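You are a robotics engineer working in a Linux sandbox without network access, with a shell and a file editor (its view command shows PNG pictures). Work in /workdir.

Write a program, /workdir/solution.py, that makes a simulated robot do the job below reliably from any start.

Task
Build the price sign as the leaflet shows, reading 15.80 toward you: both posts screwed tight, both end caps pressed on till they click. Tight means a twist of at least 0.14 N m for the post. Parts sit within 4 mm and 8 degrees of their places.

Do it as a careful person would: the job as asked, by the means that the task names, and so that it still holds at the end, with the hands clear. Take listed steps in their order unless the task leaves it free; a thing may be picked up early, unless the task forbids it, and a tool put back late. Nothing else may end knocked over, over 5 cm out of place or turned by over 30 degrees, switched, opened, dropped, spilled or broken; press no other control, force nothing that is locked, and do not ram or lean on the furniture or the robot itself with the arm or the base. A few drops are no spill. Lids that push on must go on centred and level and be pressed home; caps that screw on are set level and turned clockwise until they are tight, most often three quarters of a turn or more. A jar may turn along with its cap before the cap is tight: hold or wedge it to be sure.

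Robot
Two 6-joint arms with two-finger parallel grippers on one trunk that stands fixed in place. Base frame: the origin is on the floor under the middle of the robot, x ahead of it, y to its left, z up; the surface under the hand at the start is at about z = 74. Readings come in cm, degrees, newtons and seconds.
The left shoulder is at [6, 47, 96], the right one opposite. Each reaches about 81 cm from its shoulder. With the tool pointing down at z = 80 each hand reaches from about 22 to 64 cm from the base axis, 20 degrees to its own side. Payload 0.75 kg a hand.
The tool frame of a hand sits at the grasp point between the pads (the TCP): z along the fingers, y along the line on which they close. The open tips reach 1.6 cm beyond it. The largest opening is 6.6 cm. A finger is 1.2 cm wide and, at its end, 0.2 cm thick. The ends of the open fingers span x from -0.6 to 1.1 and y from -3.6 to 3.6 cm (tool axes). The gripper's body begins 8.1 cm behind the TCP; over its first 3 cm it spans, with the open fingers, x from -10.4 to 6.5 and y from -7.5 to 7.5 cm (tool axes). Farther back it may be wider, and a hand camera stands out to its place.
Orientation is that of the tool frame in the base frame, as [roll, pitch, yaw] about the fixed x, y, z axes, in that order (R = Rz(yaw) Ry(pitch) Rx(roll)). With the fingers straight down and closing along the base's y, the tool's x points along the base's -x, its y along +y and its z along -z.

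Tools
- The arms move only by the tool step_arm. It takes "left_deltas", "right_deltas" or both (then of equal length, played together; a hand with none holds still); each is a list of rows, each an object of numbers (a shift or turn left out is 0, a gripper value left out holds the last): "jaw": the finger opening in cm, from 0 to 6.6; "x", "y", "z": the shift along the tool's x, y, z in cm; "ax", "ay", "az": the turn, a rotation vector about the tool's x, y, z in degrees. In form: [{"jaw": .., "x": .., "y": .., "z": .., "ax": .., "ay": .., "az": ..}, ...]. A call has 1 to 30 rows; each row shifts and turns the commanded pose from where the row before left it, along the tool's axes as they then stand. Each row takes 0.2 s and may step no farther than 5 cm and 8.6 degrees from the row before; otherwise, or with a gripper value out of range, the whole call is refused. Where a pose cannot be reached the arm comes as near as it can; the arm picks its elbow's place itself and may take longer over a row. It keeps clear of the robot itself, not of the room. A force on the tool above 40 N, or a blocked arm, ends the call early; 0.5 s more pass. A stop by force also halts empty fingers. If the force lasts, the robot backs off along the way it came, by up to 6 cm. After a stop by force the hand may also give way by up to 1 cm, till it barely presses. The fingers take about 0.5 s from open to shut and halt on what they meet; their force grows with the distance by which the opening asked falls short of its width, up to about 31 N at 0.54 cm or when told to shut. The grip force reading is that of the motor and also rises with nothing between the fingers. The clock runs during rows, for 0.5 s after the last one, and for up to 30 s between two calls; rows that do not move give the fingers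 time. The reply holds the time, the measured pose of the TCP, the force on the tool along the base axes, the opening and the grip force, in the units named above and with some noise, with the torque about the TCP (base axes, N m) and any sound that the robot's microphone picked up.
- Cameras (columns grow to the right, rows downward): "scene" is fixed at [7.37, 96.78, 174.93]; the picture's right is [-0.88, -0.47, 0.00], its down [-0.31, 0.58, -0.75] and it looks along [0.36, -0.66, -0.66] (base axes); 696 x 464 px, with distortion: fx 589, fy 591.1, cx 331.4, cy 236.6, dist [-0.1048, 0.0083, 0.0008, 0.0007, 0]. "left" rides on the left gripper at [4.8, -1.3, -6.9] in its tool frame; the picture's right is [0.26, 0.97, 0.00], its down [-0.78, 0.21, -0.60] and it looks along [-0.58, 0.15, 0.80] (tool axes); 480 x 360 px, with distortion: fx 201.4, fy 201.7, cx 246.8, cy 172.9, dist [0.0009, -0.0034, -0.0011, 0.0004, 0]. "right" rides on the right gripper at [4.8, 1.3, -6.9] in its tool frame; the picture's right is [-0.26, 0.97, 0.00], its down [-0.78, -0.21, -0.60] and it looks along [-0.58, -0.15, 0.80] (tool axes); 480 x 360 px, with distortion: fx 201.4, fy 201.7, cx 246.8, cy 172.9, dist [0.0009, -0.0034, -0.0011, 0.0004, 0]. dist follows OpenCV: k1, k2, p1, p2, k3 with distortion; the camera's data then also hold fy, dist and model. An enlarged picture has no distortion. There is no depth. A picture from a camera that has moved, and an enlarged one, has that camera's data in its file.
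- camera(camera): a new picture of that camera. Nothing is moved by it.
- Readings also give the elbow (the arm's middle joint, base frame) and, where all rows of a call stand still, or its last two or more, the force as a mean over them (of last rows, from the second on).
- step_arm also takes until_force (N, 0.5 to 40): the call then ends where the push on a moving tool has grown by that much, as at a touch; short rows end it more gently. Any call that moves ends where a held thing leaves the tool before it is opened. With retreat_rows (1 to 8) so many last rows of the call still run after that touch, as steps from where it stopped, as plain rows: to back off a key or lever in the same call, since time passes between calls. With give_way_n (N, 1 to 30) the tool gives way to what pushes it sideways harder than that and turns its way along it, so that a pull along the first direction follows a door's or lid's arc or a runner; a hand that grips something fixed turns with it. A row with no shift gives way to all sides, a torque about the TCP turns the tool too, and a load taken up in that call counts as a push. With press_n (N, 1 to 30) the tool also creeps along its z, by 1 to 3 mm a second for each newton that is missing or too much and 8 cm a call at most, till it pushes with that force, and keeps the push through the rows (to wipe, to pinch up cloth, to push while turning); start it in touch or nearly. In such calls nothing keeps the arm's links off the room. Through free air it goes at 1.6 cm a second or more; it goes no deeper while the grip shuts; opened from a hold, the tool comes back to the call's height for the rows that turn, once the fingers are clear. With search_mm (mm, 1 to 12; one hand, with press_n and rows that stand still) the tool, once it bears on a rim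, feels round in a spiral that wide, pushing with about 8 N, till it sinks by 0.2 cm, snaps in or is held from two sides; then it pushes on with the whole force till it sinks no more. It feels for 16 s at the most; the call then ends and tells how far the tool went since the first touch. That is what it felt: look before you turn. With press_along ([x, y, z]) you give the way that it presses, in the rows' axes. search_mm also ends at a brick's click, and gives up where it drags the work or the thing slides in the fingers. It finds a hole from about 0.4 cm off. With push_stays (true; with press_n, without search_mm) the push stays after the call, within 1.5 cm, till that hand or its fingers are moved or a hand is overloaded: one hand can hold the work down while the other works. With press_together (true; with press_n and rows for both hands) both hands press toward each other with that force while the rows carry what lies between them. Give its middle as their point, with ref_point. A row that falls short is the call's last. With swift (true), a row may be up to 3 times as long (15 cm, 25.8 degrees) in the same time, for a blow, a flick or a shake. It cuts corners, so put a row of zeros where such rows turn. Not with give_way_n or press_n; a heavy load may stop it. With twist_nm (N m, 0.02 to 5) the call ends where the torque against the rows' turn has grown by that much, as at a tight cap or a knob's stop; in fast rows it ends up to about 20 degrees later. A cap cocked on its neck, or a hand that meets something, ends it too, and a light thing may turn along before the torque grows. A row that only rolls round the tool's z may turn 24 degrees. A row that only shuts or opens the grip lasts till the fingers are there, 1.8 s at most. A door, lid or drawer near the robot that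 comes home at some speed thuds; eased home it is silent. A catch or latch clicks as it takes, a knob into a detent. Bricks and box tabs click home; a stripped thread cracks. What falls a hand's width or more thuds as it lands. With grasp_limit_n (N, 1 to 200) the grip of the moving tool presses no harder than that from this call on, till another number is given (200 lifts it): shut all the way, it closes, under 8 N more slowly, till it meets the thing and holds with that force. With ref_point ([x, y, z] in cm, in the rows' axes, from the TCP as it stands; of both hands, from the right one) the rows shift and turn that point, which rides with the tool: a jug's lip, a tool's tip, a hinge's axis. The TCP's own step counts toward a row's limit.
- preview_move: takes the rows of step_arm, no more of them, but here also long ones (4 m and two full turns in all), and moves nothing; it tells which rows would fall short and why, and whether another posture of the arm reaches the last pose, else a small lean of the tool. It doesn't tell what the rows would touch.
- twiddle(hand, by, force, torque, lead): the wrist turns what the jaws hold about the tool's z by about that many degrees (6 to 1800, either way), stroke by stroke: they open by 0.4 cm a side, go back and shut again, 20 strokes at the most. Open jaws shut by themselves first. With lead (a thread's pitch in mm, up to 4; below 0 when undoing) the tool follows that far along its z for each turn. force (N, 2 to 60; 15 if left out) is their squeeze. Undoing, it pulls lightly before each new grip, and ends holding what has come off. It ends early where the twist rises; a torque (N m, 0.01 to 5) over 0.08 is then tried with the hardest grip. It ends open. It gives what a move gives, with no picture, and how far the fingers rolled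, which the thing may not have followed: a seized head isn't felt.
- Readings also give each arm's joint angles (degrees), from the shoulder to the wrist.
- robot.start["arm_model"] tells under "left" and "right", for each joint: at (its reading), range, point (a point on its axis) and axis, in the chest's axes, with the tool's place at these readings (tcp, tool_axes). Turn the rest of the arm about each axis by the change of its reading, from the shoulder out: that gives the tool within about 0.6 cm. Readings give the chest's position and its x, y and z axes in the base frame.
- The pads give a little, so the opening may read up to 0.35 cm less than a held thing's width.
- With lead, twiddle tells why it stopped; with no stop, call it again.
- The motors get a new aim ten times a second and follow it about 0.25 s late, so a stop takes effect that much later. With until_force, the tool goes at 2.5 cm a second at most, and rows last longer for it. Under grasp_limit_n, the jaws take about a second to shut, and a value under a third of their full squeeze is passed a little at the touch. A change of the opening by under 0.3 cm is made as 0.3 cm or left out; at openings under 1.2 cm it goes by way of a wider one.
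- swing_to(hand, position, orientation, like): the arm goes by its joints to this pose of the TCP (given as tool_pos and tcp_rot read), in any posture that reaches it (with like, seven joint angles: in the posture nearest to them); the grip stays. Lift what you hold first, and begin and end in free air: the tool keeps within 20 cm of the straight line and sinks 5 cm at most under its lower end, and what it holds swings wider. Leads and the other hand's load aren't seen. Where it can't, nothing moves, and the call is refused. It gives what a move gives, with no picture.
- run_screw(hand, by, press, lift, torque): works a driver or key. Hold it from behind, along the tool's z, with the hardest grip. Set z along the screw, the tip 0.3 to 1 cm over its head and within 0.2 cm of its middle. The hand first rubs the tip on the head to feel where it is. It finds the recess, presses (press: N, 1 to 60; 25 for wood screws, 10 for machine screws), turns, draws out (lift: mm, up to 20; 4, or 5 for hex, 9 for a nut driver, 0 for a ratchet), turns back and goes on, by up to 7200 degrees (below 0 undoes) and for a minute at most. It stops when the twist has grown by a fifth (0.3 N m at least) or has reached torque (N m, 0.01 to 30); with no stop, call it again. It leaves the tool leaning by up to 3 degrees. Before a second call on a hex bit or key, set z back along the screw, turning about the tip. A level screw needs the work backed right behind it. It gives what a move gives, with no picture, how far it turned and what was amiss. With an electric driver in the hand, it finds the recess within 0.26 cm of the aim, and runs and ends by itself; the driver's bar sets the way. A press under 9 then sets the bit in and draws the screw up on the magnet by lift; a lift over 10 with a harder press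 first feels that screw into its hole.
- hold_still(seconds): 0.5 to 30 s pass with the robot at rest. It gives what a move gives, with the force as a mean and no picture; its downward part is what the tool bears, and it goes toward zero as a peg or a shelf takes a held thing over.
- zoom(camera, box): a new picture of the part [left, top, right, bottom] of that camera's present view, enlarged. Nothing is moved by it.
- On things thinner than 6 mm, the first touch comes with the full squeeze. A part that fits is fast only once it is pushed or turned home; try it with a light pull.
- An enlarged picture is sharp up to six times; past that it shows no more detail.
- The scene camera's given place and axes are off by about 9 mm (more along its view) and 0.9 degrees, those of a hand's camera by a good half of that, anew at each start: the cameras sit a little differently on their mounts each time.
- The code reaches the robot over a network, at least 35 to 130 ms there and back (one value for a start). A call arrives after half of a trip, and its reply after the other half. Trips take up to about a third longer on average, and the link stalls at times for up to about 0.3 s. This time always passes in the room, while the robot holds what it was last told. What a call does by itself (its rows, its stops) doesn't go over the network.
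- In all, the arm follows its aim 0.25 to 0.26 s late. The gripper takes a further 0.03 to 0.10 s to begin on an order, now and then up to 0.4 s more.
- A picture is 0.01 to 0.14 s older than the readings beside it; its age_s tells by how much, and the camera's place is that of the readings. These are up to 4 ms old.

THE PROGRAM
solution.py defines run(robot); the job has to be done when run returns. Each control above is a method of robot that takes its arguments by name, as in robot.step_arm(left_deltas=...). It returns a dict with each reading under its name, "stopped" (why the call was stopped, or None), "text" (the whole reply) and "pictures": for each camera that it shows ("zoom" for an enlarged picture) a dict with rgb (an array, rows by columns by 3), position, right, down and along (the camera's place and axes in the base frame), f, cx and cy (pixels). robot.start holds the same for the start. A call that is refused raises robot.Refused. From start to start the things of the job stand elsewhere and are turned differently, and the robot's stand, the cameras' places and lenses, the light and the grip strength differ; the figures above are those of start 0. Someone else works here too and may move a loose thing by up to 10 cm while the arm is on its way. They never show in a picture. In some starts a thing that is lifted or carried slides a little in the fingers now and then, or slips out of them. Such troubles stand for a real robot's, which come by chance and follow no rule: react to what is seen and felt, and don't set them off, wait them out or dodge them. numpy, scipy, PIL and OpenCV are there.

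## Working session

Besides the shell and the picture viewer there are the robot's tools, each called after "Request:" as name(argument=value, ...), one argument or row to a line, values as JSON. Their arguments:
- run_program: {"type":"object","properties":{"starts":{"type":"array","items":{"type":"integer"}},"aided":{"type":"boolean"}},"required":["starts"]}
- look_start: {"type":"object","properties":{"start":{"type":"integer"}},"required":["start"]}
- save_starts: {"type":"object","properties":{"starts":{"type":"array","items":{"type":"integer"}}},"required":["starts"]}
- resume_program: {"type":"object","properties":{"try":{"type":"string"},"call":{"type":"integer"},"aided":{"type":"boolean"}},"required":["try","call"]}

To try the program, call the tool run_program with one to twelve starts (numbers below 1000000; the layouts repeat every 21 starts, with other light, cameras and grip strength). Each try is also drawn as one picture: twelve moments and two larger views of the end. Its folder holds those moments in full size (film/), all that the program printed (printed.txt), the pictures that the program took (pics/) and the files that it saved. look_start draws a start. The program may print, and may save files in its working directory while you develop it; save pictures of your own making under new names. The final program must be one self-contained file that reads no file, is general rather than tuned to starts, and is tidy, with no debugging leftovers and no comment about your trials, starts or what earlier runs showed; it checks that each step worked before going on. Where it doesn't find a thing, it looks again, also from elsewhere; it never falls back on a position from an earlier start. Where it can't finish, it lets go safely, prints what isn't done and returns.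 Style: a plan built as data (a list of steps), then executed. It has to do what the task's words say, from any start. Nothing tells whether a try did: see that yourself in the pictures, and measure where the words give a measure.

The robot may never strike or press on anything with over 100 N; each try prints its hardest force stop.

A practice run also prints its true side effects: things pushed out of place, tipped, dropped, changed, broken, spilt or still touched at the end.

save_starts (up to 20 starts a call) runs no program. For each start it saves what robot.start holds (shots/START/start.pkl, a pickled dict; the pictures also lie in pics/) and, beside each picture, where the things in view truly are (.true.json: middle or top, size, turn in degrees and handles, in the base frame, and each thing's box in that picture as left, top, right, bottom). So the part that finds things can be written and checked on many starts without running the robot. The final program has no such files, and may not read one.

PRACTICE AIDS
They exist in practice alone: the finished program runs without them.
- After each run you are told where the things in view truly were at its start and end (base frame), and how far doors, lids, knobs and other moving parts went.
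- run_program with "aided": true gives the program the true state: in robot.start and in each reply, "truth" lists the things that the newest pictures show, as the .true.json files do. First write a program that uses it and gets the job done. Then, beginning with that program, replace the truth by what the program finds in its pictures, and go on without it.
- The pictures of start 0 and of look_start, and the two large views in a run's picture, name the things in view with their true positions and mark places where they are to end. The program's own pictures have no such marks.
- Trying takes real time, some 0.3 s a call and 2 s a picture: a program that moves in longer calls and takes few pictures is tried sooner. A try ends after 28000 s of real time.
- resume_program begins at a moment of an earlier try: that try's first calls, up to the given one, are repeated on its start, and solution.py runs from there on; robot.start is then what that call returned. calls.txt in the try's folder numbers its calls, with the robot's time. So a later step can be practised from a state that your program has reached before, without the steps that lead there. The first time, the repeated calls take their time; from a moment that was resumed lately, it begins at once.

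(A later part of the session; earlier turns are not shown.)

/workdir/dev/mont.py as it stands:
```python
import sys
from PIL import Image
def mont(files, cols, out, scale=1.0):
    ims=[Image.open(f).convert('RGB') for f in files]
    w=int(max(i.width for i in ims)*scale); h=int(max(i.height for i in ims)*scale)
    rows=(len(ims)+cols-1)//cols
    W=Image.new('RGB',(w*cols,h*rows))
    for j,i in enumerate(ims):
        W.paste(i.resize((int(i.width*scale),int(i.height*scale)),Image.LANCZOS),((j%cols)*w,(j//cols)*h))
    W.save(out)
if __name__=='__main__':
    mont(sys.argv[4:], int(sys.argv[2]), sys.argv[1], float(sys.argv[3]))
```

View /tmp/m.png

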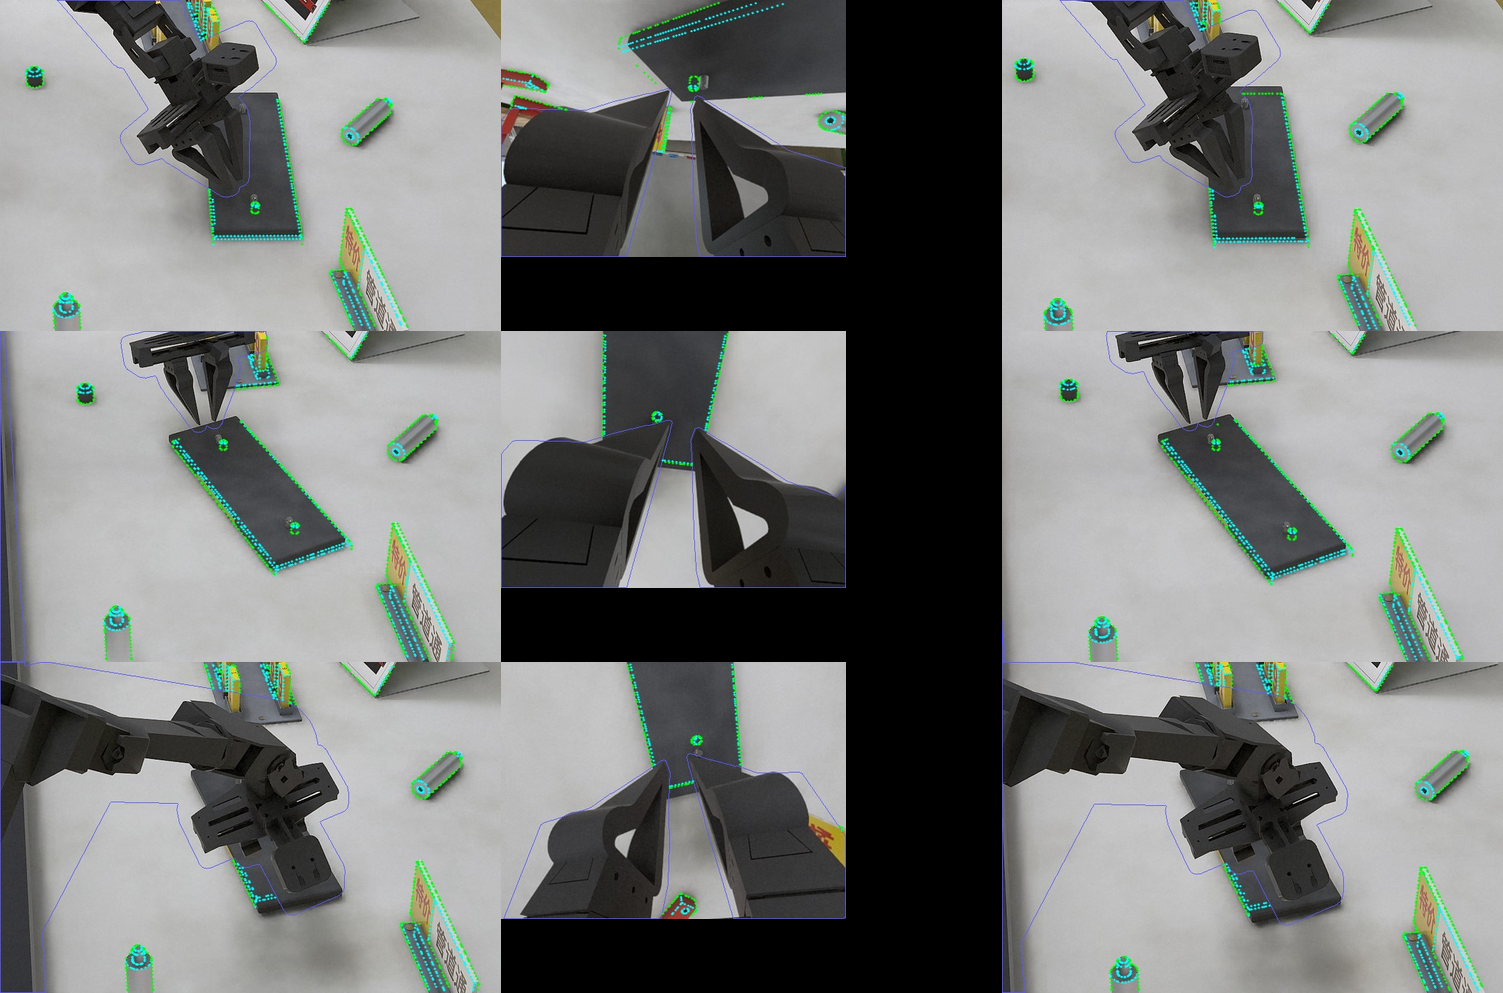

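```bash
cd /workdir; n=$(grep -n "screw the left" runs/049_start298/log.txt | head -1 | cut -d: -f1); cut -c1-170 runs/049_start298/log.txt | sed -n "$n,+75p"
```

```text
## 24 screw the left post tight call 369 cpu 104 wall 671
  v101 [374] left f197 0.1s  (3)
      ends left post left 38 0.9558148699440652
  v102 [376] left f378 0.1s left post:0.69 (1)
  v103 [376] left f378 0.1s left post:0.69 (1)
  v104 [376] left f378 0.1s left post:0.70 (1)
   jaw 2.4 2.5 lean 0.2091702958386071 skew 0.0 q [-21.   4. 140.   2.  37.   4.] at [ 0.15 -0.26  7.75]
  v105 [383] left f197 0.1s left post:0.87 (3)
  v106 [388] left f197 0.1s left post:0.98 (5)
  v107 [390] left f197 0.1s left post:0.89 (5)
  v108 [391] scene f2613 0.1s left post:0.98 (3)
  v109 [392] left f430 0.1s left post:0.98 (2)
  v110 [393] left f430 0.1s left post:0.97 (2)
  v111 [401] left f197 0.1s left post:0.93 (5)
   at [ 0.01 -0.02  0.51 -0.2  -0.02 -0.01] [-0.8  1.  -1.4]
  v112 [408] left f197 0.1s  (5)
  v113 [408] left f197 0.1s  (5)
   stroke h 0.52 2.44 [0.07, -0.03, 0.1, 0.07, 0.12, 0.02, 0.11, 0.08, 0.07, 0.04] -146.0 [ 11.2 -11.2   0. ]
  v114 [429] left f197 0.1s  (5)
  v115 [429] left f197 0.1s  (5)
   stroke h 0.42 2.44 [0.12, 0.04, 0.01, 0.12, 0.11, 0.13, 0.1, 0.09, 0.07, 0.05] -145.0 [ 3.2 -4.2  9.6]
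  v116 [451] left f197 0.1s  (5)
  v117 [451] left f197 0.1s  (5)
   stroke h 0.31 2.44 [0.04, 0.02, 0.12, 0.09, -0.02, -0.01, 0.09, 0.08, 0.11, 0.09] -146.0 [ 7.6 -9.7 -0.6]
  v118 [471] left f197 0.1s  (5)
  v119 [471] left f197 0.1s  (5)
   stroke h 0.20 2.44 [0.0, 0.02, -0.03, -0.03, -0.01, 0.0, 0.05, 0.06, 0.08, 0.1] -145.0 [-3.4  2.2  0. ]
  v120 [489] left f197 0.1s  (5)
  v121 [489] left f197 0.1s  (5)
   stroke h 0.10 2.44 [0.13, 0.1, 0.12, 0.02, 0.04, 0.04, 0.05, 0.16, 0.17, 0.17] -145.0 [-4.9  5.   3. ]
  v122 [510] left f197 0.1s  (5)
  v123 [510] left f197 0.1s  (5)
   stroke h 0.01 2.44 [0.25, 0.14, 0.29] 66.0 [ 3.4 -2.5 -1.5]
  v124 [523] left f197 0.1s  (5)
  v125 [523] left f197 0.1s  (5)
   stroke h 0.00 2.44 [0.28, 0.18, 0.22] 66.0 [ 10.4 -10.   -3.4]
  v126 [534] left f197 0.1s  (5)
  v127 [534] left f197 0.1s  (5)
   stroke h 0.00 2.44 [0.21, 0.2, 0.16] 65.0 [ 9.  -9.8 -1.2]
  v128 [545] left f197 0.1s  (5)
  v129 [545] left f197 0.1s  (5)
   stroke h 0.01 2.44 [0.18, 0.13, 0.24] 66.0 [0.1 1.5 6. ]
  v130 [554] left f197 0.1s  (5)
  v131 [554] left f197 0.1s  (5)
   stroke h 0.00 2.44 [0.17, 0.16, 0.19] 66.0 [-1.9  1.3 -0.2]
  v132 [563] left f197 0.1s  (5)
  v133 [563] left f197 0.1s  (5)
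   stroke h 0.00 2.24 [0.3, 0.17, 0.29] 65.0 [-3.2 -2.4  5.5]
  v134 [572] left f197 0.1s  (5)
  v135 [572] left f197 0.1s  (5)
   stroke h 0.01 2.44 [0.23, 0.2, 0.24] 66.0 [ 4.3 -5.8  0.7]
!! TROUBLE screw the left post tight : the left post does not come tight
  v136 [586] left f197 0.1s  (4)
      ends left post left 38 0.7516793207684684
  v137 [588] left f377 0.1s  (2)
  v138 [595] left f197 0.1s  (5)
  v139 [595] left f197 0.1s  (5)
   stroke h 0.03 2.44 [0.13, 0.03, 0.1, 0.19, 0.13, 0.2, 0.25] -54.0 [-1.2  0.9  3.3]
  v140 [613] left f197 0.1s  (5)
  v141 [613] left f197 0.1s  (5)
   stroke h 0.03 2.44 [0.19, 0.2, 0.27] 66.0 [-2.6  2.1  0.4]
  v142 [622] left f197 0.1s  (5)
  v143 [622] left f197 0.1s  (5)
   stroke h 0.03 2.44 [0.21, 0.19, 0.23] 67.0 [ 4.5 -3.9 -2.3]
  v144 [632] left f197 0.1s  (5)
  v145 [632] left f197 0.1s  (5)
   stroke h 0.01 2.44 [0.29, 0.23] 95.0 [ 5.9 -3.9  0.2]
== saved s25 at call 641
## 25 screw the right post tight call 641 cpu 110 wall 930
  v146 [646] right f197 0.3s card:0.00 right post:0.75 (7)
  v147 [646] right f197 0.4s card:0.00 right post:0.73 (7)
  v148 [646] right f197 0.7s card:0.00 right post:0.74 (7)
      ends right post right 36 0.9085391453562032
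  v149 [648] right f342 0.1s  (5)
   jaw 2.4 2.5 lean 0.1501659727449279 skew 0.0 q [ 42.  14. 124.  -2.  43.   1.] at [-0.08  0.29  7.75]
  v150 [652] right f197 0.3s card:0.00 right post:0.87 (6)
```

```bash
cd /workdir; grep -n "TROUBLE\|examine.*post\|step_arm\|^##.*post" runs/049_start308/log.txt | cut -c1-210 | sed -n 1,60p
```

```text
9:   examine left post scene [48.56  2.96 75.3 ] 26.0 -0.0 [0.98 0.73 0.69 0.98 0.76 0.73 0.36 0.49 0.98 0.97]
10:   examine right post scene [38.8  42.94 75.35] 13.0 -0.0 [0.98 0.73 0.73 0.98 0.7  0.81 0.74 0.61 0.98 0.98]
37:   examine left post left [48.44  2.48 75.25] -134.0 0.0 [0.97 0.54 0.56 0.74 0.98 0.97 0.67 0.34 0.98 0.98]
43:   examine right post left [38.58 42.55 75.31] 27.0 -0.0 [0.95 0.63 0.94 0.74 0.95 0.67 0.95 0.55 0.95 0.95]
63:!! TROUBLE lay the right cap ready : the right cap is not where it was
76:## 7 lay the left post ready call 164 cpu 29 wall 248
81:  [172 step_arm] {} stopped in row 5 (left hand): the held thing left the tool; the commanded pose is now the  | ['time_s: 261.6']
82:!! TROUBLE lay the left post ready : the left arm was stopped: stopped in row 5 (left hand): the held thing left the tool; the commanded pose is now the measured one
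84:   examine left post scene [38.38 42.67 75.28] 33.0 -0.0 [0.97 0.74 0.74 0.97 0.68 0.81 0.75 0.66 0.97 0.97]
86:   examine left post left [38.48 42.73 75.29] -141.0 0.0 [0.96 0.6  0.57 0.96 0.97 0.55 0.74 0.96 0.97 0.98]
97:## 8 lay the right post ready call 207 cpu 59 wall 403
134:## 13 lay the left post ready call 280 cpu 68 wall 496
136:## 14 lay the right post ready call 280 cpu 68 wall 496
150:  [299 step_arm] {} stopped in row 28 (left hand): the arm was blocked; the commanded pose is now the measured | ['time_s: 446.2', 'stops so far: 1']
163:  [321 step_arm] {} stopped in row 6 (left hand): the held thing left the tool; the commanded pose is now the  | ['time_s: 473.7', 'stops so far: 1']
204:  [389 step_arm] {} stopped in row 22 (left hand): the force on the tool passed its limit at 40 N (the reading | ['time_s: 556.1', 'stops so far: 2, the hardest at 40 N']
213:  [411 step_arm] {} stopped in row 9 (right hand): the held thing left the tool; the commanded pose is now the | ['time_s: 585.2', 'stops so far: 2, the hardest at 40 N']
225:## 20 lay the left post ready call 417 cpu 74 wall 642
227:## 21 lay the right post ready call 417 cpu 74 wall 642
233:## 24 screw the left post tight call 417 cpu 74 wall 642
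254:  [460 step_arm] {} stopped in row 1 (left hand): the held thing left the tool; the commanded pose is now the  | ['time_s: 637.9', 'stops so far: 2, the hardest at 40 N']
255:!! TROUBLE screw the left post tight : the left arm was stopped: stopped in row 1 (left hand): the held thing left the tool; the commanded pose is now the measured one
257:   examine left post scene [36.18 14.11 80.57] -85.0 1.0 [0.31 0.32]
258:   examine left post scene [44.22 16.37 75.24] -34.0 -0.0 [0.4  0.59 0.5  0.68 0.83 0.37 0.46 0.48 0.38 0.48]
260:   examine left post left [35.81 14.4  80.32] -85.0 1.0 [0.3  0.29]
261:   examine left post left [43.07 12.77 75.24] -4.0 -0.0 [0.68 0.5  0.52 0.59 0.6  0.5  0.61 0.44 0.63 0.68]
263:   examine left post left [35.86 14.19 80.19] -85.0 1.0 [0.23 0.21]
264:   examine left post left [46.92 13.04 78.8 ] 75.0 1.0 [0.41 0.44 0.4  0.51 0.32 0.55 0.69 0.43 0.34 0.29]
266:   examine left post left [35.81 14.25 80.22] -85.0 1.0 [0. 0.]
268:   examine left post left [35.82 14.25 80.22] -85.0 1.0 [0. 0.]
269:   examine left post left [46.81 12.95 78.8 ] 75.0 1.0 [0.46 0.54 0.66 0.68 0.49 0.61 0.68 0.43 0.48 0.69]
271:   examine left post left [35.92 14.33 80.07] -85.0 1.0 [0.07 0.08]
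272:   examine left post left [43.44 14.12 75.27] 131.0 -0.0 [0.18 0.72 0.87 0.53 0.46 0.61 0.42 0.29 0.46 0.78]
274:   examine left post left [35.38 14.66 80.93] -86.0 1.0 [0.16 0.32]
275:   examine left post left [43.34 14.45 75.25] -125.0 -0.0 [0.71 0.82 0.82 0.77 0.56 0.53 0.6  0.39 0.7  0.69]
277:   examine left post left [35.47 14.54 80.64] -85.0 1.0 [0.13 0.22]
278:   examine left post left [43.37 14.44 75.25] 129.0 -0.0 [0.69 0.79 0.82 0.77 0.52 0.53 0.46 0.29 0.79 0.73]
282:!! TROUBLE screw the left post tight : the left post is not where it was
284:   examine left post scene [36.23 14.15 80.55] -85.0 1.0 [0.31 0.31]
285:   examine left post scene [44.19 16.32 75.24] -35.0 -0.0 [0.41 0.58 0.5  0.72 0.83 0.39 0.53 0.3  0.46 0.36]
287:   examine left post left [35.8  14.46 80.33] -85.0 1.0 [0.28 0.28]
288:   examine left post left [43.76 14.85 75.25] 146.0 -0.0 [0.58 0.52 0.46 0.61 0.52 0.59 0.54 0.16 0.3  0.56]
290:   examine left post left [35.85 14.28 80.22] -85.0 1.0 [0. 0.]
292:   examine left post left [35.85 14.28 80.22] -85.0 1.0 [0. 0.]
294:   examine left post left [35.79 14.35 80.27] -85.0 1.0 [0.12 0.19]
295:   examine left post left [46.88 13.   78.8 ] 60.0 1.0 [0.48 0.56 0.5  0.54 0.7  0.78 0.52 0.52 0.82]
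297:   examine left post left [35.92 14.27 79.99] -86.0 1.0 [0.12 0.1 ]
298:   examine left post left [43.38 14.07 75.25] 129.0 -0.0 [0.15 0.69 0.84 0.67 0.35 0.56 0.35 0.32 0.69 0.69]
300:   examine left post left [35.89 14.26 80.2 ] -85.0 1.0 [0. 0.]
301:   examine left post left [43.37 14.26 75.27] 130.0 -0.0 [0.17 0.78 0.86 0.61 0.86 0.16 0.79]
303:   examine left post left [36.07 14.   80.05] -85.0 1.0 [0.08 0.1 ]
304:   examine left post left [42.95 11.14 78.8 ] 45.0 1.0 [0.23 0.86 0.36 0.66 0.34 0.89 0.32 0.23 0.34]
305:   examine left post left [43.35 15.02 75.25] 104.0 -0.0 [0.71 0.41 0.62 0.39 0.71 0.46 0.71 0.41]
306:   examine left post left [94.65 16.04 75.24] 7.0 0.0 [0.32 0.1  0.09 0.08]
308:   examine left post left [35.87 14.3  80.22] -85.0 1.0 [0. 0.]
309:   examine left post left [44.7  13.9  78.81] 60.0 1.0 [0.48 0.63 0.33 0.46 0.53 0.35 0.43 0.57]
311:   examine left post left [35.87 14.3  80.22] -85.0 1.0 [0. 0.]
313:   examine left post left [36.07 14.16 80.22] -85.0 1.0 [0.27 0.26]
314:   examine left post left [43.12 14.69 75.26] 154.0 -0.0 [0.63 0.82 0.56 0.69 0.72 0.84 0.5  0.59 0.58 0.63]
316:   examine left post left [35.41 14.58 80.59] -85.0 1.0 [0.16 0.21]
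```

```bash
cd /workdir; ls runs/049_start298 | head -50 | tr '\n' ' '; for f in runs/04[89]_start*/log.txt; do echo -n "$(dirname $f | cut -c6-): "; grep -B0 "stroke h" $f | awk '{print}' | python3 -c "
import sys,re,ast
L=[(float(l.split()[2]),ast.literal_eval(l[l.index('['):l.index(']')+1])) for l in sys.stdin]
free=[t for h,ts in L if h>0.2 for t in ts]; short=[ts for h,ts in L if len(ts)<=3]
import numpy as np
print('free %.3f+-%.3f'%(np.mean(free),np.std(free)), 'n',len(L), short[:8])"; done 2>&1 | cut -c1-230
```

```text
calls.txt film film.png log.txt pics printed.txt s1.pkl s10.pkl s11.pkl s12.pkl s13.pkl s14.pkl s15.pkl s16.pkl s17.pkl s18.pkl s19.pkl s2.pkl s20.pkl s21.pkl s22.pkl s23.pkl s24.pkl s25.pkl s26.pkl s27.pkl s28.pkl s29.pkl s3.pkl s30.pkl s31.pkl s32.pkl s33.pkl s34.pkl s35.pkl s36.pkl s37.pkl s4.pkl s5.pkl s6.pkl s7.pkl s8.pkl s9.pkl solution.py v 049_start284: Traceback (most recent call last):
  File "<string>", line 3, in <module>
    L=[(float(l.split()[2]),ast.literal_eval(l[l.index('['):l.index(']')+1])) for l in sys.stdin]
              ~~~~~~~~~^^^
IndexError: list index out of range
049_start296: Traceback (most recent call last):
  File "<string>", line 3, in <module>
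    L=[(float(l.split()[2]),ast.literal_eval(l[l.index('['):l.index(']')+1])) for l in sys.stdin]
              ~~~~~~~~~^^^
IndexError: list index out of range
049_start298: Traceback (most recent call last):
  File "<string>", line 3, in <module>
    L=[(float(l.split()[2]),ast.literal_eval(l[l.index('['):l.index(']')+1])) for l in sys.stdin]
              ~~~~~~~~~^^^
IndexError: list index out of range
049_start299: Traceback (most recent call last):
  File "<string>", line 3, in <module>
    L=[(float(l.split()[2]),ast.literal_eval(l[l.index('['):l.index(']')+1])) for l in sys.stdin]
              ~~~~~~~~~^^^
IndexError: list index out of range
049_start301: Traceback (most recent call last):
  File "<string>", line 3, in <module>
    L=[(float(l.split()[2]),ast.literal_eval(l[l.index('['):l.index(']')+1])) for l in sys.stdin]
              ~~~~~~~~~^^^
IndexError: list index out of range
049_start303: Traceback (most recent call last):
  File "<string>", line 3, in <module>
    L=[(float(l.split()[2]),ast.literal_eval(l[l.index('['):l.index(']')+1])) for l in sys.stdin]
              ~~~~~~~~~^^^
IndexError: list index out of range
049_start304: Traceback (most recent call last):
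  File "<string>", line 3, in <module>
    L=[(float(l.split()[2]),ast.literal_eval(l[l.index('['):l.index(']')+1])) for l in sys.stdin]
              ~~~~~~~~~^^^
IndexError: list index out of range
049_start305: Traceback (most recent call last):
  File "<string>", line 3, in <module>
    L=[(float(l.split()[2]),ast.literal_eval(l[l.index('['):l.index(']')+1])) for l in sys.stdin]
              ~~~~~~~~~^^^
IndexError: list index out of range
049_start307: Traceback (most recent call last):
  File "<string>", line 3, in <module>
    L=[(float(l.split()[2]),ast.literal_eval(l[l.index('['):l.index(']')+1])) for l in sys.stdin]
              ~~~~~~~~~^^^
IndexError: list index out of range
049_start308: Traceback (most recent call last):
  File "<string>", line 3, in <module>
    L=[(float(l.split()[2]),ast.literal_eval(l[l.index('['):l.index(']')+1])) for l in sys.stdin]
              ~~~~~~~~~^^^
IndexError: list index out of range
049_start309: Traceback (most recent call last):
  File "<string>", line 3, in <module>
    L=[(float(l.split()[2]),ast.literal_eval(l[l.index('['):l.index(']')+1])) for l in sys.stdin]
              ~~~~~~~~~^^^
IndexError: list index out of range
049_start312: Traceback (most recent call last):
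  File "<string>", line 3, in <module>
    L=[(float(l.split()[2]),ast.literal_eval(l[l.index('['):l.index(']')+1])) for l in sys.stdin]
              ~~~~~~~~~^^^
IndexError: list index out of range
```

```bash
cd /workdir; cut -c1-200 runs/049_start308/log.txt | sed -n 244,262p;  cut -c1-200 runs/049_start308/log.txt | sed -n 279,283p; grep -n "TROUBLE" runs/049_start308/log.txt | cut -c1-150; cd runs/049_start308; grep -n "^  v" log.txt | sed -n 100,130p | cut -c1-60 | tr '\n' ';'
```

```text
  v106 [437] left f386 0.1s left post:1.00 (2)
  v107 [440] left f382 0.1s left post:1.00 (2)
  v108 [448] left f197 0.1s left post:0.99 (5)
   at [ 0.21  0.43  1.52  0.8  -0.45 -0.14] [ 0.3  0.5 -3. ]
  v109 [450] left f197 0.1s left post:1.00 (5)
  v110 [453] right f197 0.2s leaflet:0.73 left post:0.96 (8)
  v111 [454] right f529 0.1s left post:0.99 (6)
   watched from [ 0.01  0.92 -0.39] tool play [ 0.08  0.06 -0.1   0.1  -0.03  0.18]
  v112 [457] scene f2956 0.1s left post:0.83 (5)
  v113 [458] left f391 0.1s left post:0.99 (2)
  [460 step_arm] {} stopped in row 1 (left hand): the held thing left the tool; the commanded pose is now the  | ['time_s: 637.9', 'stops so far: 2, the hardest at 40 N']
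!! TROUBLE screw the left post tight : the left arm was stopped: stopped in row 1 (left hand): the held thing left the tool; the commanded pose is now the measured one
  v114 [471] scene f551 0.3s card stand:0.69 card:0.45 tile "9":0.55 spigot:0.68 (21)
   examine left post scene [36.18 14.11 80.57] -85.0 1.0 [0.31 0.32]
   examine left post scene [44.22 16.37 75.24] -34.0 -0.0 [0.4  0.59 0.5  0.68 0.83 0.37 0.46 0.48 0.38 0.48]
  v115 [476] left f197 0.1s  (8)
   examine left post left [35.81 14.4  80.32] -85.0 1.0 [0.3  0.29]
   examine left post left [43.07 12.77 75.24] -4.0 -0.0 [0.68 0.5  0.52 0.59 0.6  0.5  0.61 0.44 0.63 0.68]
  v116 [481] left f197 0.1s rack:0.66 base:0.66 tile "0":0.47 tile "8":0.75 (13)
  v122 [507] left f197 0.1s left post:0.29 (4)
  v123 [507] left f197 0.2s left post:0.35 (4)
  v124 [507] left f197 0.2s left post:0.34 (4)
!! TROUBLE screw the left post tight : the left post is not where it was
  v125 [516] scene f551 0.5s card stand:0.71 card:0.39 tile "9":0.61 (21)
63:!! TROUBLE lay the right cap ready : the right cap is not where it was
82:!! TROUBLE lay the left post ready : the left arm was stopped: stopped in row 5 (left hand): the held thing left the tool; the commanded pose is no
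255:!! TROUBLE screw the left post tight : the left arm was stopped: stopped in row 1 (left hand): the held thing left the tool; the commanded pose is
282:!! TROUBLE screw the left post tight : the left post is not where it was
339:!! TROUBLE screw the left post tight : not found: left post
401:!! TROUBLE screw the left post tight : the left post is not where it was
237:  v100 [424] left f309 0.1s left post:0.74 (3);238:  v101 [424] left f309 0.1s left post:0.73 (3);240:  v102 [428] left f197 0.1s left post:0.91 (4);241:  v103 [433] left f197 0.1s left post:0.96 (6);242:  v104 [435] left f197 0.1s left post:1.00 (5);243:  v105 [436] scene f2956 0.1s left post:0.99 (5);244:  v106 [437] left f386 0.1s left post:1.00 (2);245:  v107 [440] left f382 0.1s left post:1.00 (2);246:  v108 [448] left f197 0.1s left post:0.99 (5);248:  v109 [450] left f197 0.1s left post:1.00 (5);249:  v110 [453] right f197 0.2s leaflet:0.73 left post:0.96;250:  v111 [454] right f529 0.1s left post:0.99 (6);252:  v112 [457] scene f2956 0.1s left post:0.83 (5);253:  v113 [458] left f391 0.1s left post:0.99 (2);256:  v114 [471] scene f551 0.3s card stand:0.69 card:0.45 t;259:  v115 [476] left f197 0.1s  (8);262:  v116 [481] left f197 0.1s rack:0.66 base:0.66 tile "0";265:  v117 [485] left f197 0.1s  (12);267:  v118 [489] left f197 0.2s tile "6":0.74 stud:0.67 (12);270:  v119 [494] left f197 0.3s rack:0.63 tile "0":0.48 tile;273:  v120 [498] left f197 0.3s leaflet:0.54 tile "0":0.56 t;276:  v121 [502] left f197 0.2s leaflet:0.57 tile "0":0.55 t;279:  v122 [507] left f197 0.1s left post:0.29 (4);280:  v123 [507] left f197 0.2s left post:0.35 (4);281:  v124 [507] left f197 0.2s left post:0.34 (4);283:  v125 [516] scene f551 0.5s card stand:0.71 card:0.39 t;286:  v126 [521] left f197 0.1s leaflet:0.66 tile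 "3":0.48 t;289:  v127 [525] left f197 0.1s tile "0":0.70 tile "5":0.70 ;291:  v128 [528] left f197 0.1s rack:0.72 tile "8":0.73 (11);293:  v129 [532] left f197 0.1s tile "0":0.57 tile "6":0.74 ;296:  v130 [536] left f197 0.3s tile "0":0.50 tile "5":0.62 ;
```

```bash
cd /workdir/runs/049_start308; rm -f /tmp/m.png; python3 ../../dev/mont.py /tmp/m.png 3 0.9 v/111.jpg v/114.jpg v/115.jpg v/116.jpg v/119.jpg v/120.jpg v/122.jpg v/129.jpg v/130.jpg; cut -c1-170 log.txt | sed -n 385,425p | grep -v "^  v"; cd ../..; for f in runs/049_start*/log.txt; do echo -n "$(dirname $f | cut -c6-): "; grep "stroke h" $f | python3 -c "
import sys,re,ast
L=[(float(l.split()[2]),ast.literal_eval(l[l.index('['):l.index(']')+1])) for l in sys.stdin if len(l.split())>3]
free=[t for h,ts in L if h>0.2 for t in ts]; short=[ts for h,ts in L if len(ts)<=3]
import numpy as np
print('free %.3f+-%.3f'%(np.mean(free),np.std(free)), 'n',len(L), short[:6])"; done 2>&1 | cut -c1-200
```

```text
   jaw 2.4 2.5 lean 22.31228964122638 skew 0.0 q [  41.   34.  106.   -9.   18. -157.] at [0.76 0.   4.84]
  [698 step_arm] {}  | ['time_s: 919.2', 'heard: thud', 'stops so far: 2, the hardest at 40 N']
!! TROUBLE screw the left post tight : the left post is not where it was
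   examine left post scene [36.24 14.36 80.55] -85.0 1.0 [0.28 0.32]
   examine left post scene [34.45 62.14 75.25] 78.0 0.0 [0.89 0.75 0.91 0.47 0.74 0.89 0.89]
   examine left post left [35.88 14.51 80.22] -85.0 1.0 [0. 0.]
   examine left post left [34.48 62.22 75.26] -3.0 0.0 [0.95 0.62 0.66 0.95 0.78 0.61 0.69 0.67 0.95 0.95]
      ends left post left 48 0.8963781307771418
   jaw 2.4 2.5 lean 44.86286789649924 skew 0.0 q [ -3.  29. 138. -82.  43. 163.] at [0.88 0.   4.66]
      ends left post left 50 0.8264714314616408
      ends left post left 41 0.8726216037850709
   jaw 2.4 2.5 lean 0.14187474703000397 skew 0.0 q [-13.   7. 134.   3.  38. -10.] at [0.15 0.26 7.75]
049_start284: free 0.055+-0.050 n 13 [[0.19, 0.38], [0.25, 0.35], [0.32, 0.23]]
049_start296: free 0.056+-0.046 n 15 [[0.2, 0.3], [0.25, 0.17, 0.24], [0.26, 0.24], [0.18, 0.18], [0.3, 0.31]]
049_start298: free 0.058+-0.039 n 24 [[0.25, 0.14, 0.29], [0.28, 0.18, 0.22], [0.21, 0.2, 0.16], [0.18, 0.13, 0.24], [0.17, 0.16, 0.19], [0.3, 0.17, 0.29]]
049_start299: free 0.045+-0.034 n 16 [[0.17, 0.18], [0.23, 0.18, 0.17], [0.28, 0.18, 0.16], [0.22, 0.18, 0.15], [0.22, 0.25], [0.2, 0.27, 0.26]]
049_start301: free 0.042+-0.037 n 13 [[0.34, 0.23], [0.27, 0.19, 0.23], [0.35, 0.25]]
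049_start303: free 0.043+-0.043 n 15 [[0.18, 0.21], [0.15, 0.2, 0.26], [0.14, 0.2, 0.22], [0.15, 0.21, 0.24], [0.22, 0.22]]
049_start304: free 0.056+-0.043 n 16 [[0.19, 0.3, 0.22], [0.22, 0.16, 0.23], [0.24, 0.2, 0.3], [0.15, 0.18, 0.12], [0.19, 0.23, 0.23]]
049_start305: free 0.051+-0.038 n 12 [[0.25, 0.3], [0.23, 0.3]]
049_start307: free 0.048+-0.037 n 14 [[0.18, 0.26], [0.29, 0.21], [0.19, 0.18], [0.24, 0.29]]
049_start308: free 0.053+-0.038 n 13 [[0.32, 0.21], [0.17, 0.38, 0.22]]
049_start309: free 0.041+-0.042 n 15 [[0.2, 0.3, 0.14], [0.18, 0.3, 0.21], [0.26, 0.2, 0.17], [0.24, 0.19, 0.19], [0.26, 0.24]]
049_start312: free 0.063+-0.038 n 14 [[0.23, 0.3], [0.11, 0.15, 0.36], [0.21, 0.25]]
```

View /tmp/m.png

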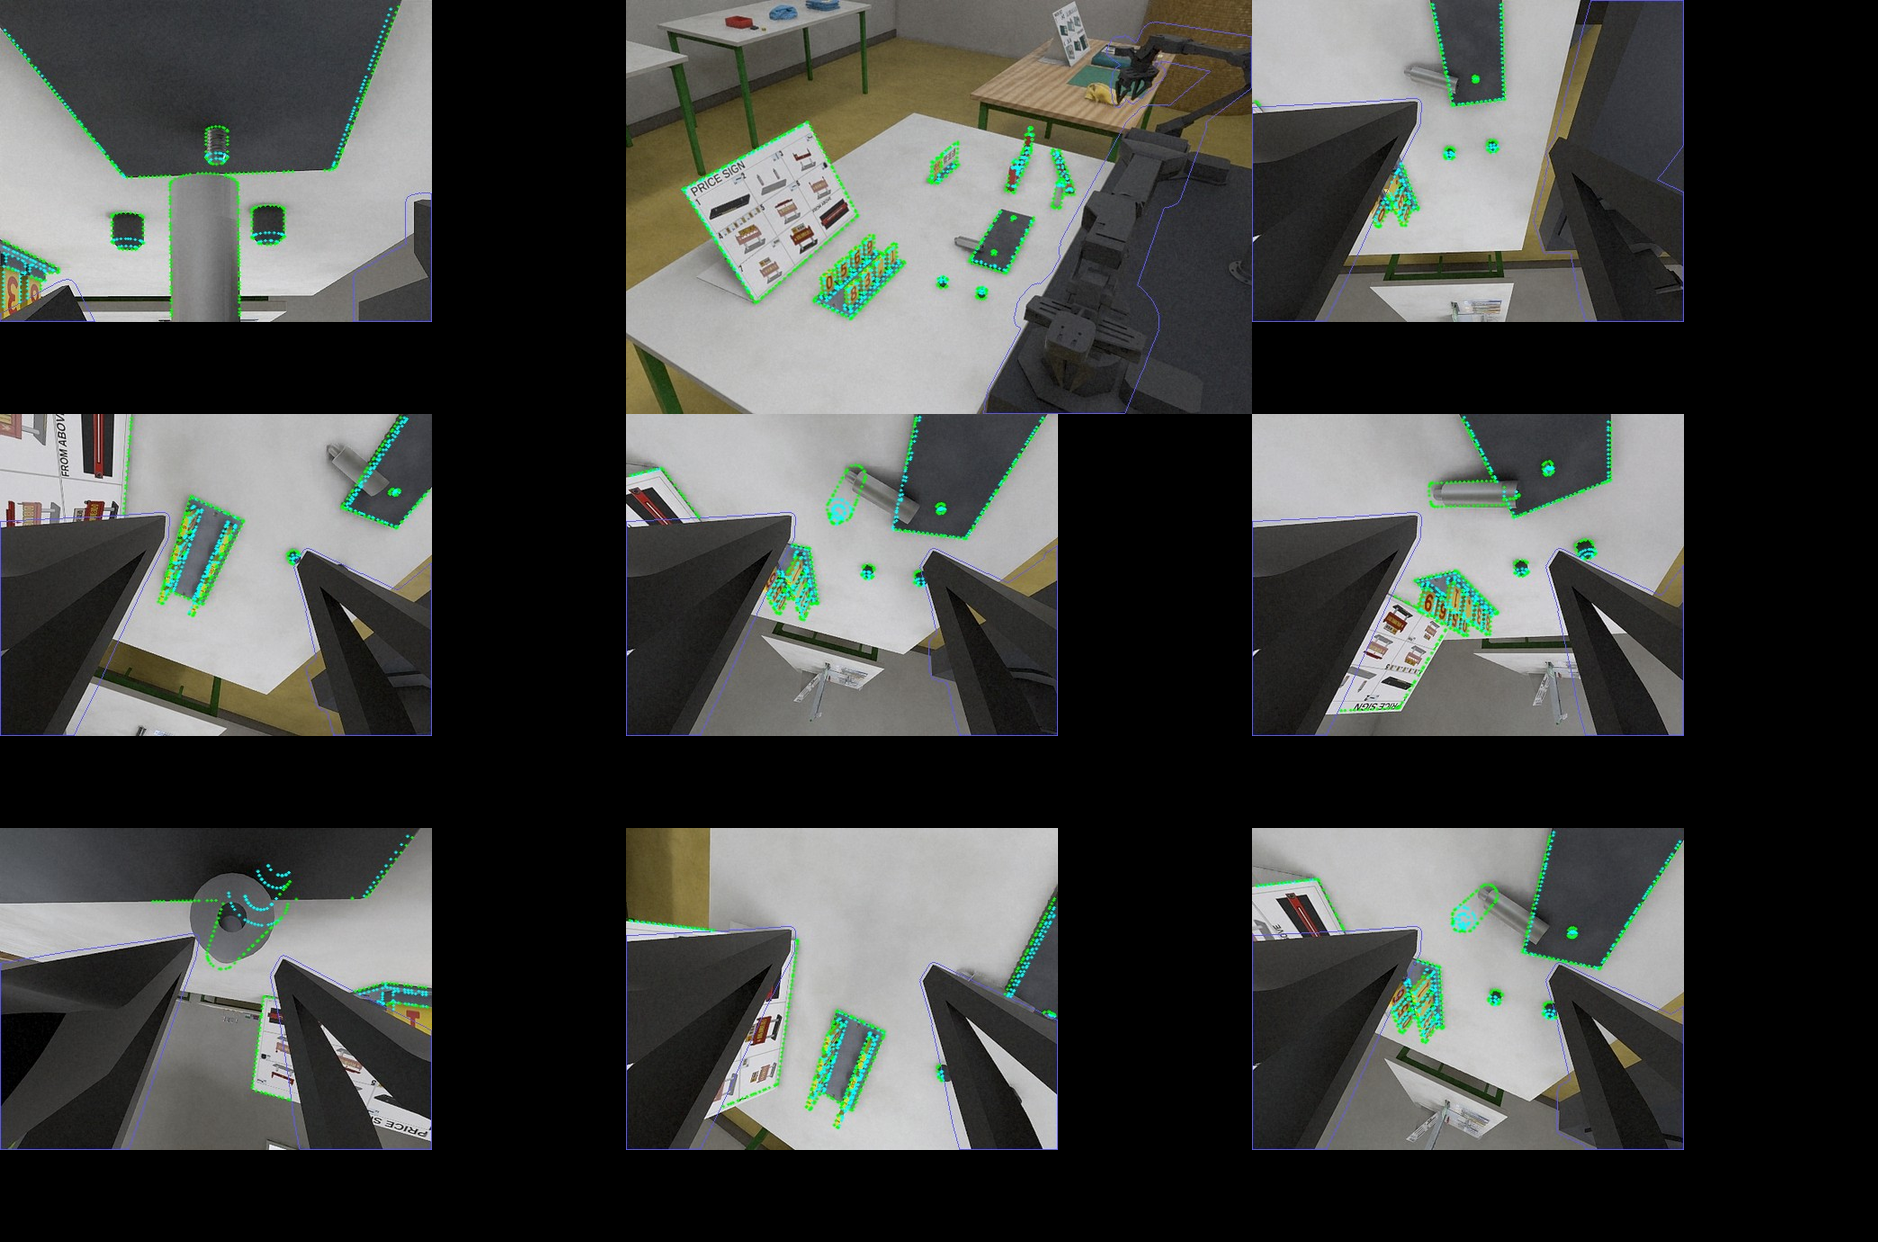

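```bash
cd /workdir; grep -il "crack" runs/*/log.txt runs/*/printed.txt 2>/dev/null | head; echo ---; grep -h "twiddle" runs/*/log.txt runs/*/printed.txt 2>/dev/null | cut -c1-260 | head -8; echo ---; for f in runs/04[6789]_start*; do g=$f/log.txt; [ -f $g ] || g=$f/printed.txt; grep -h "TROUBLE\|^Trying" $g | grep -v "draw the base" | grep "left the tool\|shifted" | sed "s/^/$(basename $f) /; s/!! TROUBLE//; s/the [a-z]* arm was stopped: stopped in//; s/the commanded.*//" | cut -c1-130; done; sed -n 140,194p src/f_arm.py
```

```text
---
  [389 twiddle] {'hand': 'left', 'by': 360, 'force': 15, 'torque': 0.2, 'lead': 1.25} the arm has no room for the strokes | ['time_s: 674.2', 'stops so far: 1, the hardest at 40 N', 'fingers rolled: 8.0', 'strokes: 3', 'stopped: the arm has no room for the str
  [391 twiddle] {'hand': 'left', 'by': 360, 'force': 15, 'torque': 0.2, 'lead': 1.25} None | ['time_s: 740.5', 'stops so far: 1, the hardest at 40 N', 'fingers rolled: 46.0', 'strokes: 3']
  [393 twiddle] {'hand': 'left', 'by': 360, 'force': 15, 'torque': 0.2, 'lead': 1.25} the arm has no room for the strokes | ['time_s: 768.0', 'stops so far: 1, the hardest at 40 N', 'fingers rolled: 3.0', 'strokes: 3', 'stopped: the arm has no room for the str
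  [395 twiddle] {'hand': 'left', 'by': 360, 'force': 15, 'torque': 0.2, 'lead': 1.25} the arm has no room for the strokes | ['time_s: 802.2', 'stops so far: 1, the hardest at 40 N', 'fingers rolled: 3.0', 'strokes: 3', 'stopped: the arm has no room for the str
  [397 twiddle] {'hand': 'left', 'by': 360, 'force': 15, 'torque': 0.2, 'lead': 1.25} None | ['time_s: 862.3', 'stops so far: 1, the hardest at 40 N', 'fingers rolled: 3.0', 'strokes: 3']
---
046_start239  lay the left post ready :  row 5 (left hand): the held thing left the tool; 
046_start246  press the right cap on : the right cap has shifted in the fingers
046_start247  press the right cap on : the right cap has shifted in the fingers
046_start247  press the right cap on : the right cap has shifted in the fingers
046_start247  press the right cap on : the right cap has shifted in the fingers
049_start298  seat the frame :  row 5 (right hand): the held thing left the tool; 
049_start303  seat the rail :  row 4 (right hand): the held thing left the tool; 
049_start308  lay the left post ready :  row 5 (left hand): the held thing left the tool; 
049_start308  screw the left post tight :  row 1 (left hand): the held thing left the tool; 
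        start = self.tool.world if start is None else start
        distance, turned = apart(start, T)
        count = int(max(distance / 1.5, turned / 6)) + 1
        return self.solve(between(start, T, np.arange(1, count + 1) / count))

    def glide(self, T, pace=1.2):
        waypoints = self.line(T)
        if joint_room(waypoints).min() < -4 or np.abs(np.diff([self.q, *waypoints], axis=0)).max() > 40:
            raise Trouble(f'the {self.side} arm cannot go straight there')
        self.follow(waypoints, pace)

    def nudge(self, T, gain=0.85):
        """One correction toward a nearby pose, with the friction of joints that turn back partly taken up."""
        miss, (down, up) = self.solve(T) - self.q, self.lags(self.q)
        if not np.abs(miss).max() < 15:
            raise Trouble(f'the {self.side} arm cannot reach that pose')
        lag = np.clip(self.aim - self.q, down - 0.8, up + 0.8)
        middle, half = (up + down) / 2, (up - down) / 2 * (0.5, 0.75, 0.3, 0.5, 0.5, 0.5)
        dead = np.array([0.05, 0.06, 0.06, 0.12, 0.12, 0.15])
        lag = np.where(miss > dead, np.maximum(lag, middle + half), np.where(miss < -dead, np.minimum(lag, middle - half), lag))
        self.send([self.q + lag + gain * miss])

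    def yielding(self, force):
        """By how much the command has to lead the joints for the tool to push with a force."""
        screws = np.degrees(self.chain.screws(self.q))
        return COMPLIANCE * ((screws[:3].T + np.cross(screws[3:].T, self.measured[:3, 3])) @ force) / 100

    def sink(self, T, most):
        """Lowers the tool to T, pushing ever harder with up to most N while it is held up; ends at a click.

        The push is commanded joint by joint, since a command below the tool would also shove it sideways.
        """
        per_newton, clicks, force, moved = self.yielding(-Z), self.clicks, 0.0, np.inf
        for _ in range(30):
            height = self.tool.at[2] - T[2, 3]
            if height < 0.03 or self.clicks > clicks or moved < 0.1 and force > most or np.linalg.norm(self.force) > 34:
                break
            if moved < 0.1 or force > 8:
                self.send([self.aim + 2.5 * per_newton])
            else:
                self.nudge(pose(max(height - 0.35, -0.1) * Z) @ T, 1.0)
            moved = T[2, 3] + height - self.tool.at[2]
            force = (self.aim - self.q - self.lags(self.q)[1])[1] / per_newton[1]
            if most > 8: log('      sink', self.tool.at - T[:3, 3], '%.1f' % force, self.force, self.clicks)
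        self.anchor()

    def settle(self, T, within=0.07, height=0.15, tries=5):
        for _ in range(tries):
            miss = T[:3, 3] - self.tool.at
            if np.hypot(*miss[:2]) < within and abs(miss[2]) < height and apart(T, self.tool.world)[1] < 7 * within:
                break
            self.nudge(T)

    def grip(self, jaw, **options):
        self.step([{'jaw': float(jaw)}], **options)
```

```bash
cd /workdir; sed -n 18,108p src/b_shapes.py; sed -n 1,45p src/e_vision.py
```

```text
    A block lies between two level rectangles (x0, x1, y0, y1, z), a turned piece is (x, y, [(z, radius), ...])
    and a hole is (x, y, z, radius, +1 or -1 for the side it opens to). Bulk, if given, is a coarser list of
    blocks for collision checks.
    """

    def __init__(self, colour, blocks=(), lathes=(), holes=(), bulk=None, step=0.2):
        self.colour, self.lathes = colour, lathes
        self.rods = np.array([(x, y, z0, z1, (r0 + r1) / 2) for x, y, outline in lathes
                              for (z0, r0), (z1, r1) in zip(outline, outline[1:]) if z1 > z0]).reshape(-1, 5)
        corners = [self.corners(block) for block in blocks]
        self.planes = np.array([self.faces(c) for c in corners]).reshape(-1, 6, 4)
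        rings = [[self.ring(x, y, z, r, 20) for z, r in outline] for x, y, outline in lathes]
        self.hulls = [c.reshape(8, 3) for c in corners] + [np.vstack(pair) for r in rings for pair in zip(r, r[1:])]
        points = np.vstack(self.hulls)
        self.low, self.high = points.min(0), points.max(0)
        self.middle, self.span = (self.low + self.high) / 2, np.linalg.norm(self.high - self.low)
        self.length = np.eye(3)[np.argmax(self.high - self.low)]
        self.box = np.array(list(itertools.product(*zip(self.low, self.high))))
        solid = [self.corners(block).reshape(8, 3) for block in bulk or blocks]
        self.solids = np.array([np.r_[(c.min(0) + c.max(0)) / 2, np.ptp(c, axis=0) / 2, 0] for c in solid]
                               + [(x, y, (z0 + z1) / 2, 0, 0, (z1 - z0) / 2, r) for x, y, z0, z1, r in self.rods])
        self.edges = self.trace(corners, holes, step)
        skin = np.vstack([self.edges[:, :3]] + [self.ring(x, y, z, r, 12) for x, y, z0, z1, r in self.rods
                                                for z in np.arange(z0 + 1, z1, 1.0)])
        self.skin, self.footing = (skin[np.unique(np.round(skin / size), axis=0, return_index=True)[1]] for size in (0.9, 2.2))

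    @staticmethod
    def corners(block):
        return np.array([[[(r[i], r[2 + j], r[4]) for r in block] for j in (0, 1)] for i in (0, 1)], float)

    @staticmethod
    def ring(x, y, z, r, count):
        a = np.linspace(0, 2 * np.pi, count, endpoint=False)
        return np.c_[x + r * np.cos(a), y + r * np.sin(a), np.full(count, z)]

    @staticmethod
    def faces(c):
        planes = []
        for axis, side in itertools.product(range(3), (0, 1)):
            f = c.take(side, axis)
            n = unit(np.cross(f[1, 1] - f[0, 0], f[1, 0] - f[0, 1]))
            n *= np.sign(n @ (f.mean((0, 1)) - c.mean((0, 1, 2))))
            planes.append(np.r_[n, n @ f[0, 0]])
        return planes

    def trace(self, corners, holes, step):
        """Points on the edges: place, tangent, the normals of the two faces, and whether the edge is a crease."""
        straight, curved = [], []
        for c, planes in zip(corners, self.planes):
            for k, si, sj in itertools.product(range(3), (0, 1), (0, 1)):
                i, j = [a for a in range(3) if a != k]
                a, b = np.moveaxis(c, k, 2)[si, sj]
                n = max(2, int(np.linalg.norm(b - a) / step))
                rest = np.r_[unit(b - a), planes[2 * i + si, :3], planes[2 * j + sj, :3]]
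                straight += [np.r_[a + (b - a) * (m + 0.5) / n, rest] for m in range(n)]
        for x, y, outline in self.lathes:
            closed = [(outline[0][0], 0), *outline, (outline[-1][0], 0)]
            for (z0, r0), (z, r), (z1, r1) in zip(closed, closed[1:], closed[2:]):
                for u in self.ring(0, 0, 0, 1, max(16, int(r * 9 / step))):
                    curved.append(np.r_[(x, y, z) + r * u, np.cross(Z, u),
                                        unit(u * (z - z0) - Z * (r - r0)), unit(u * (z1 - z) - Z * (r1 - r))])
        E = np.array(straight + curved)
        around = [self.inside(E[:, :3] + 0.02 * (a * E[:, 6:9] + b * E[:, 9:])) for a, b in ((1, -1), (-1, 1), (1, 1))]
        filled = np.sum(around, axis=0)
        real = (filled == 2) | np.where(np.arange(len(E)) < len(straight), filled == 0, ~around[2])
        rims = [np.r_[(x, y, z) + r * u, np.cross(Z, u), s * Z, s * Z, 2]
                for x, y, z, r, s in holes for u in self.ring(0, 0, 0, 1, 24)]
        return np.vstack([np.c_[E, filled == 2][real]] + rims)

    def inside(self, P):
        hit = (np.einsum('pi,bfi->pbf', P, self.planes[..., :3]) < self.planes[..., 3]).all(2).any(1)
        for x, y, z0, z1, r in self.rods:
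            hit |= (np.hypot(P[:, 0] - x, P[:, 1] - y) < r) & (P[:, 2] > z0) & (P[:, 2] < z1)
        return hit

    def distance(self, P):
        """Signed distance of points from the body's bulk."""
        d = np.abs(P[:, None] - self.solids[:, :3]) - self.solids[:, 3:6]
        flat = (np.linalg.norm(np.maximum(d[..., :2], 0), axis=2) + np.minimum(d[..., :2].max(2), 0) - self.solids[:, 6])
        d = np.stack([flat, d[..., 2]])
        return (np.linalg.norm(np.maximum(d, 0), axis=0) + np.minimum(d.max(0), 0)).min(1)

    def first_hit(self, c, D, shrink=0.0):
        """For rays c + t D: the least t at which they meet the body."""
        D = np.where(np.abs(D) < 1e-9, 1e-9, D)
        a, b = (self.low - c) / D, (self.high - c) / D
        near = np.minimum(a, b).max(1) < np.maximum(a, b).min(1)
        out, D = np.full(len(D), np.inf), D[near]
        if not len(D):
            return out
        normals = self.planes[..., :3].reshape(-1, 3)
from d_belief import *
# ---------------------------------------------------------------- fitting models to pictures

LIGHT = ('white', 'printed')


def likeness(colour, c):
    """How much colours, given against the table's, look like a part's: from 0 to 1."""
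    r, g, b = c[..., 0], c[..., 1], c[..., 2]
    top = np.maximum(np.maximum(r, g), b) + 0.02
    if colour == 'red':
        return soft((r - np.maximum(g, b)) / top, 0.22, 0.45)
    if colour == 'yellow':
        return soft((np.minimum(r, g) - b) / top, 0.2, 0.4) * soft(g / top, 0.45, 0.6)
    vivid = 1 - np.minimum(np.minimum(r, g), b) / top
    plain = np.maximum(1 - soft(vivid, 0.3, 0.5), 1 - soft(top, 0.15, 0.25))
    if colour == 'glossy black':  # it mirrors the colours beside it
        return np.maximum(plain * (1 - soft(top, 0.42, 0.62)), 1 - soft(top, 0.35, 0.55))
    if colour == 'black':
        return plain * (1 - soft(top, 0.42, 0.62))
    if colour == 'grey':
        return plain * (1 - soft(top, 0.65, 0.85))
    return plain


def table_colour(rgb):
    c = rgb[::4, ::4].reshape(-1, 3).astype(np.float32)
    c = c[c.min(1) > 0.6 * c.max(1)]
    if len(c) < 50:
        return np.full(3, 170.0, np.float32)
    light = c.sum(1)
    return np.median(c[light >= 0.8 * np.percentile(light, 90)], axis=0)


class View:
    """A picture without distortion, its colours against the table's, and the node of its camera."""

    def __init__(self, colours, f, centre, camera, blind=None):
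        self.raw, self.f, self.centre, self.camera = colours, f, np.asarray(centre), camera
        self.colours = cv2.GaussianBlur(colours, (0, 0), 0.7)
        self.h, self.w = colours.shape[:2]
        self.blind = np.zeros((self.h, self.w), np.uint8) if blind is None else blind

    def scaled(self, k):
        if k >= 1:
```

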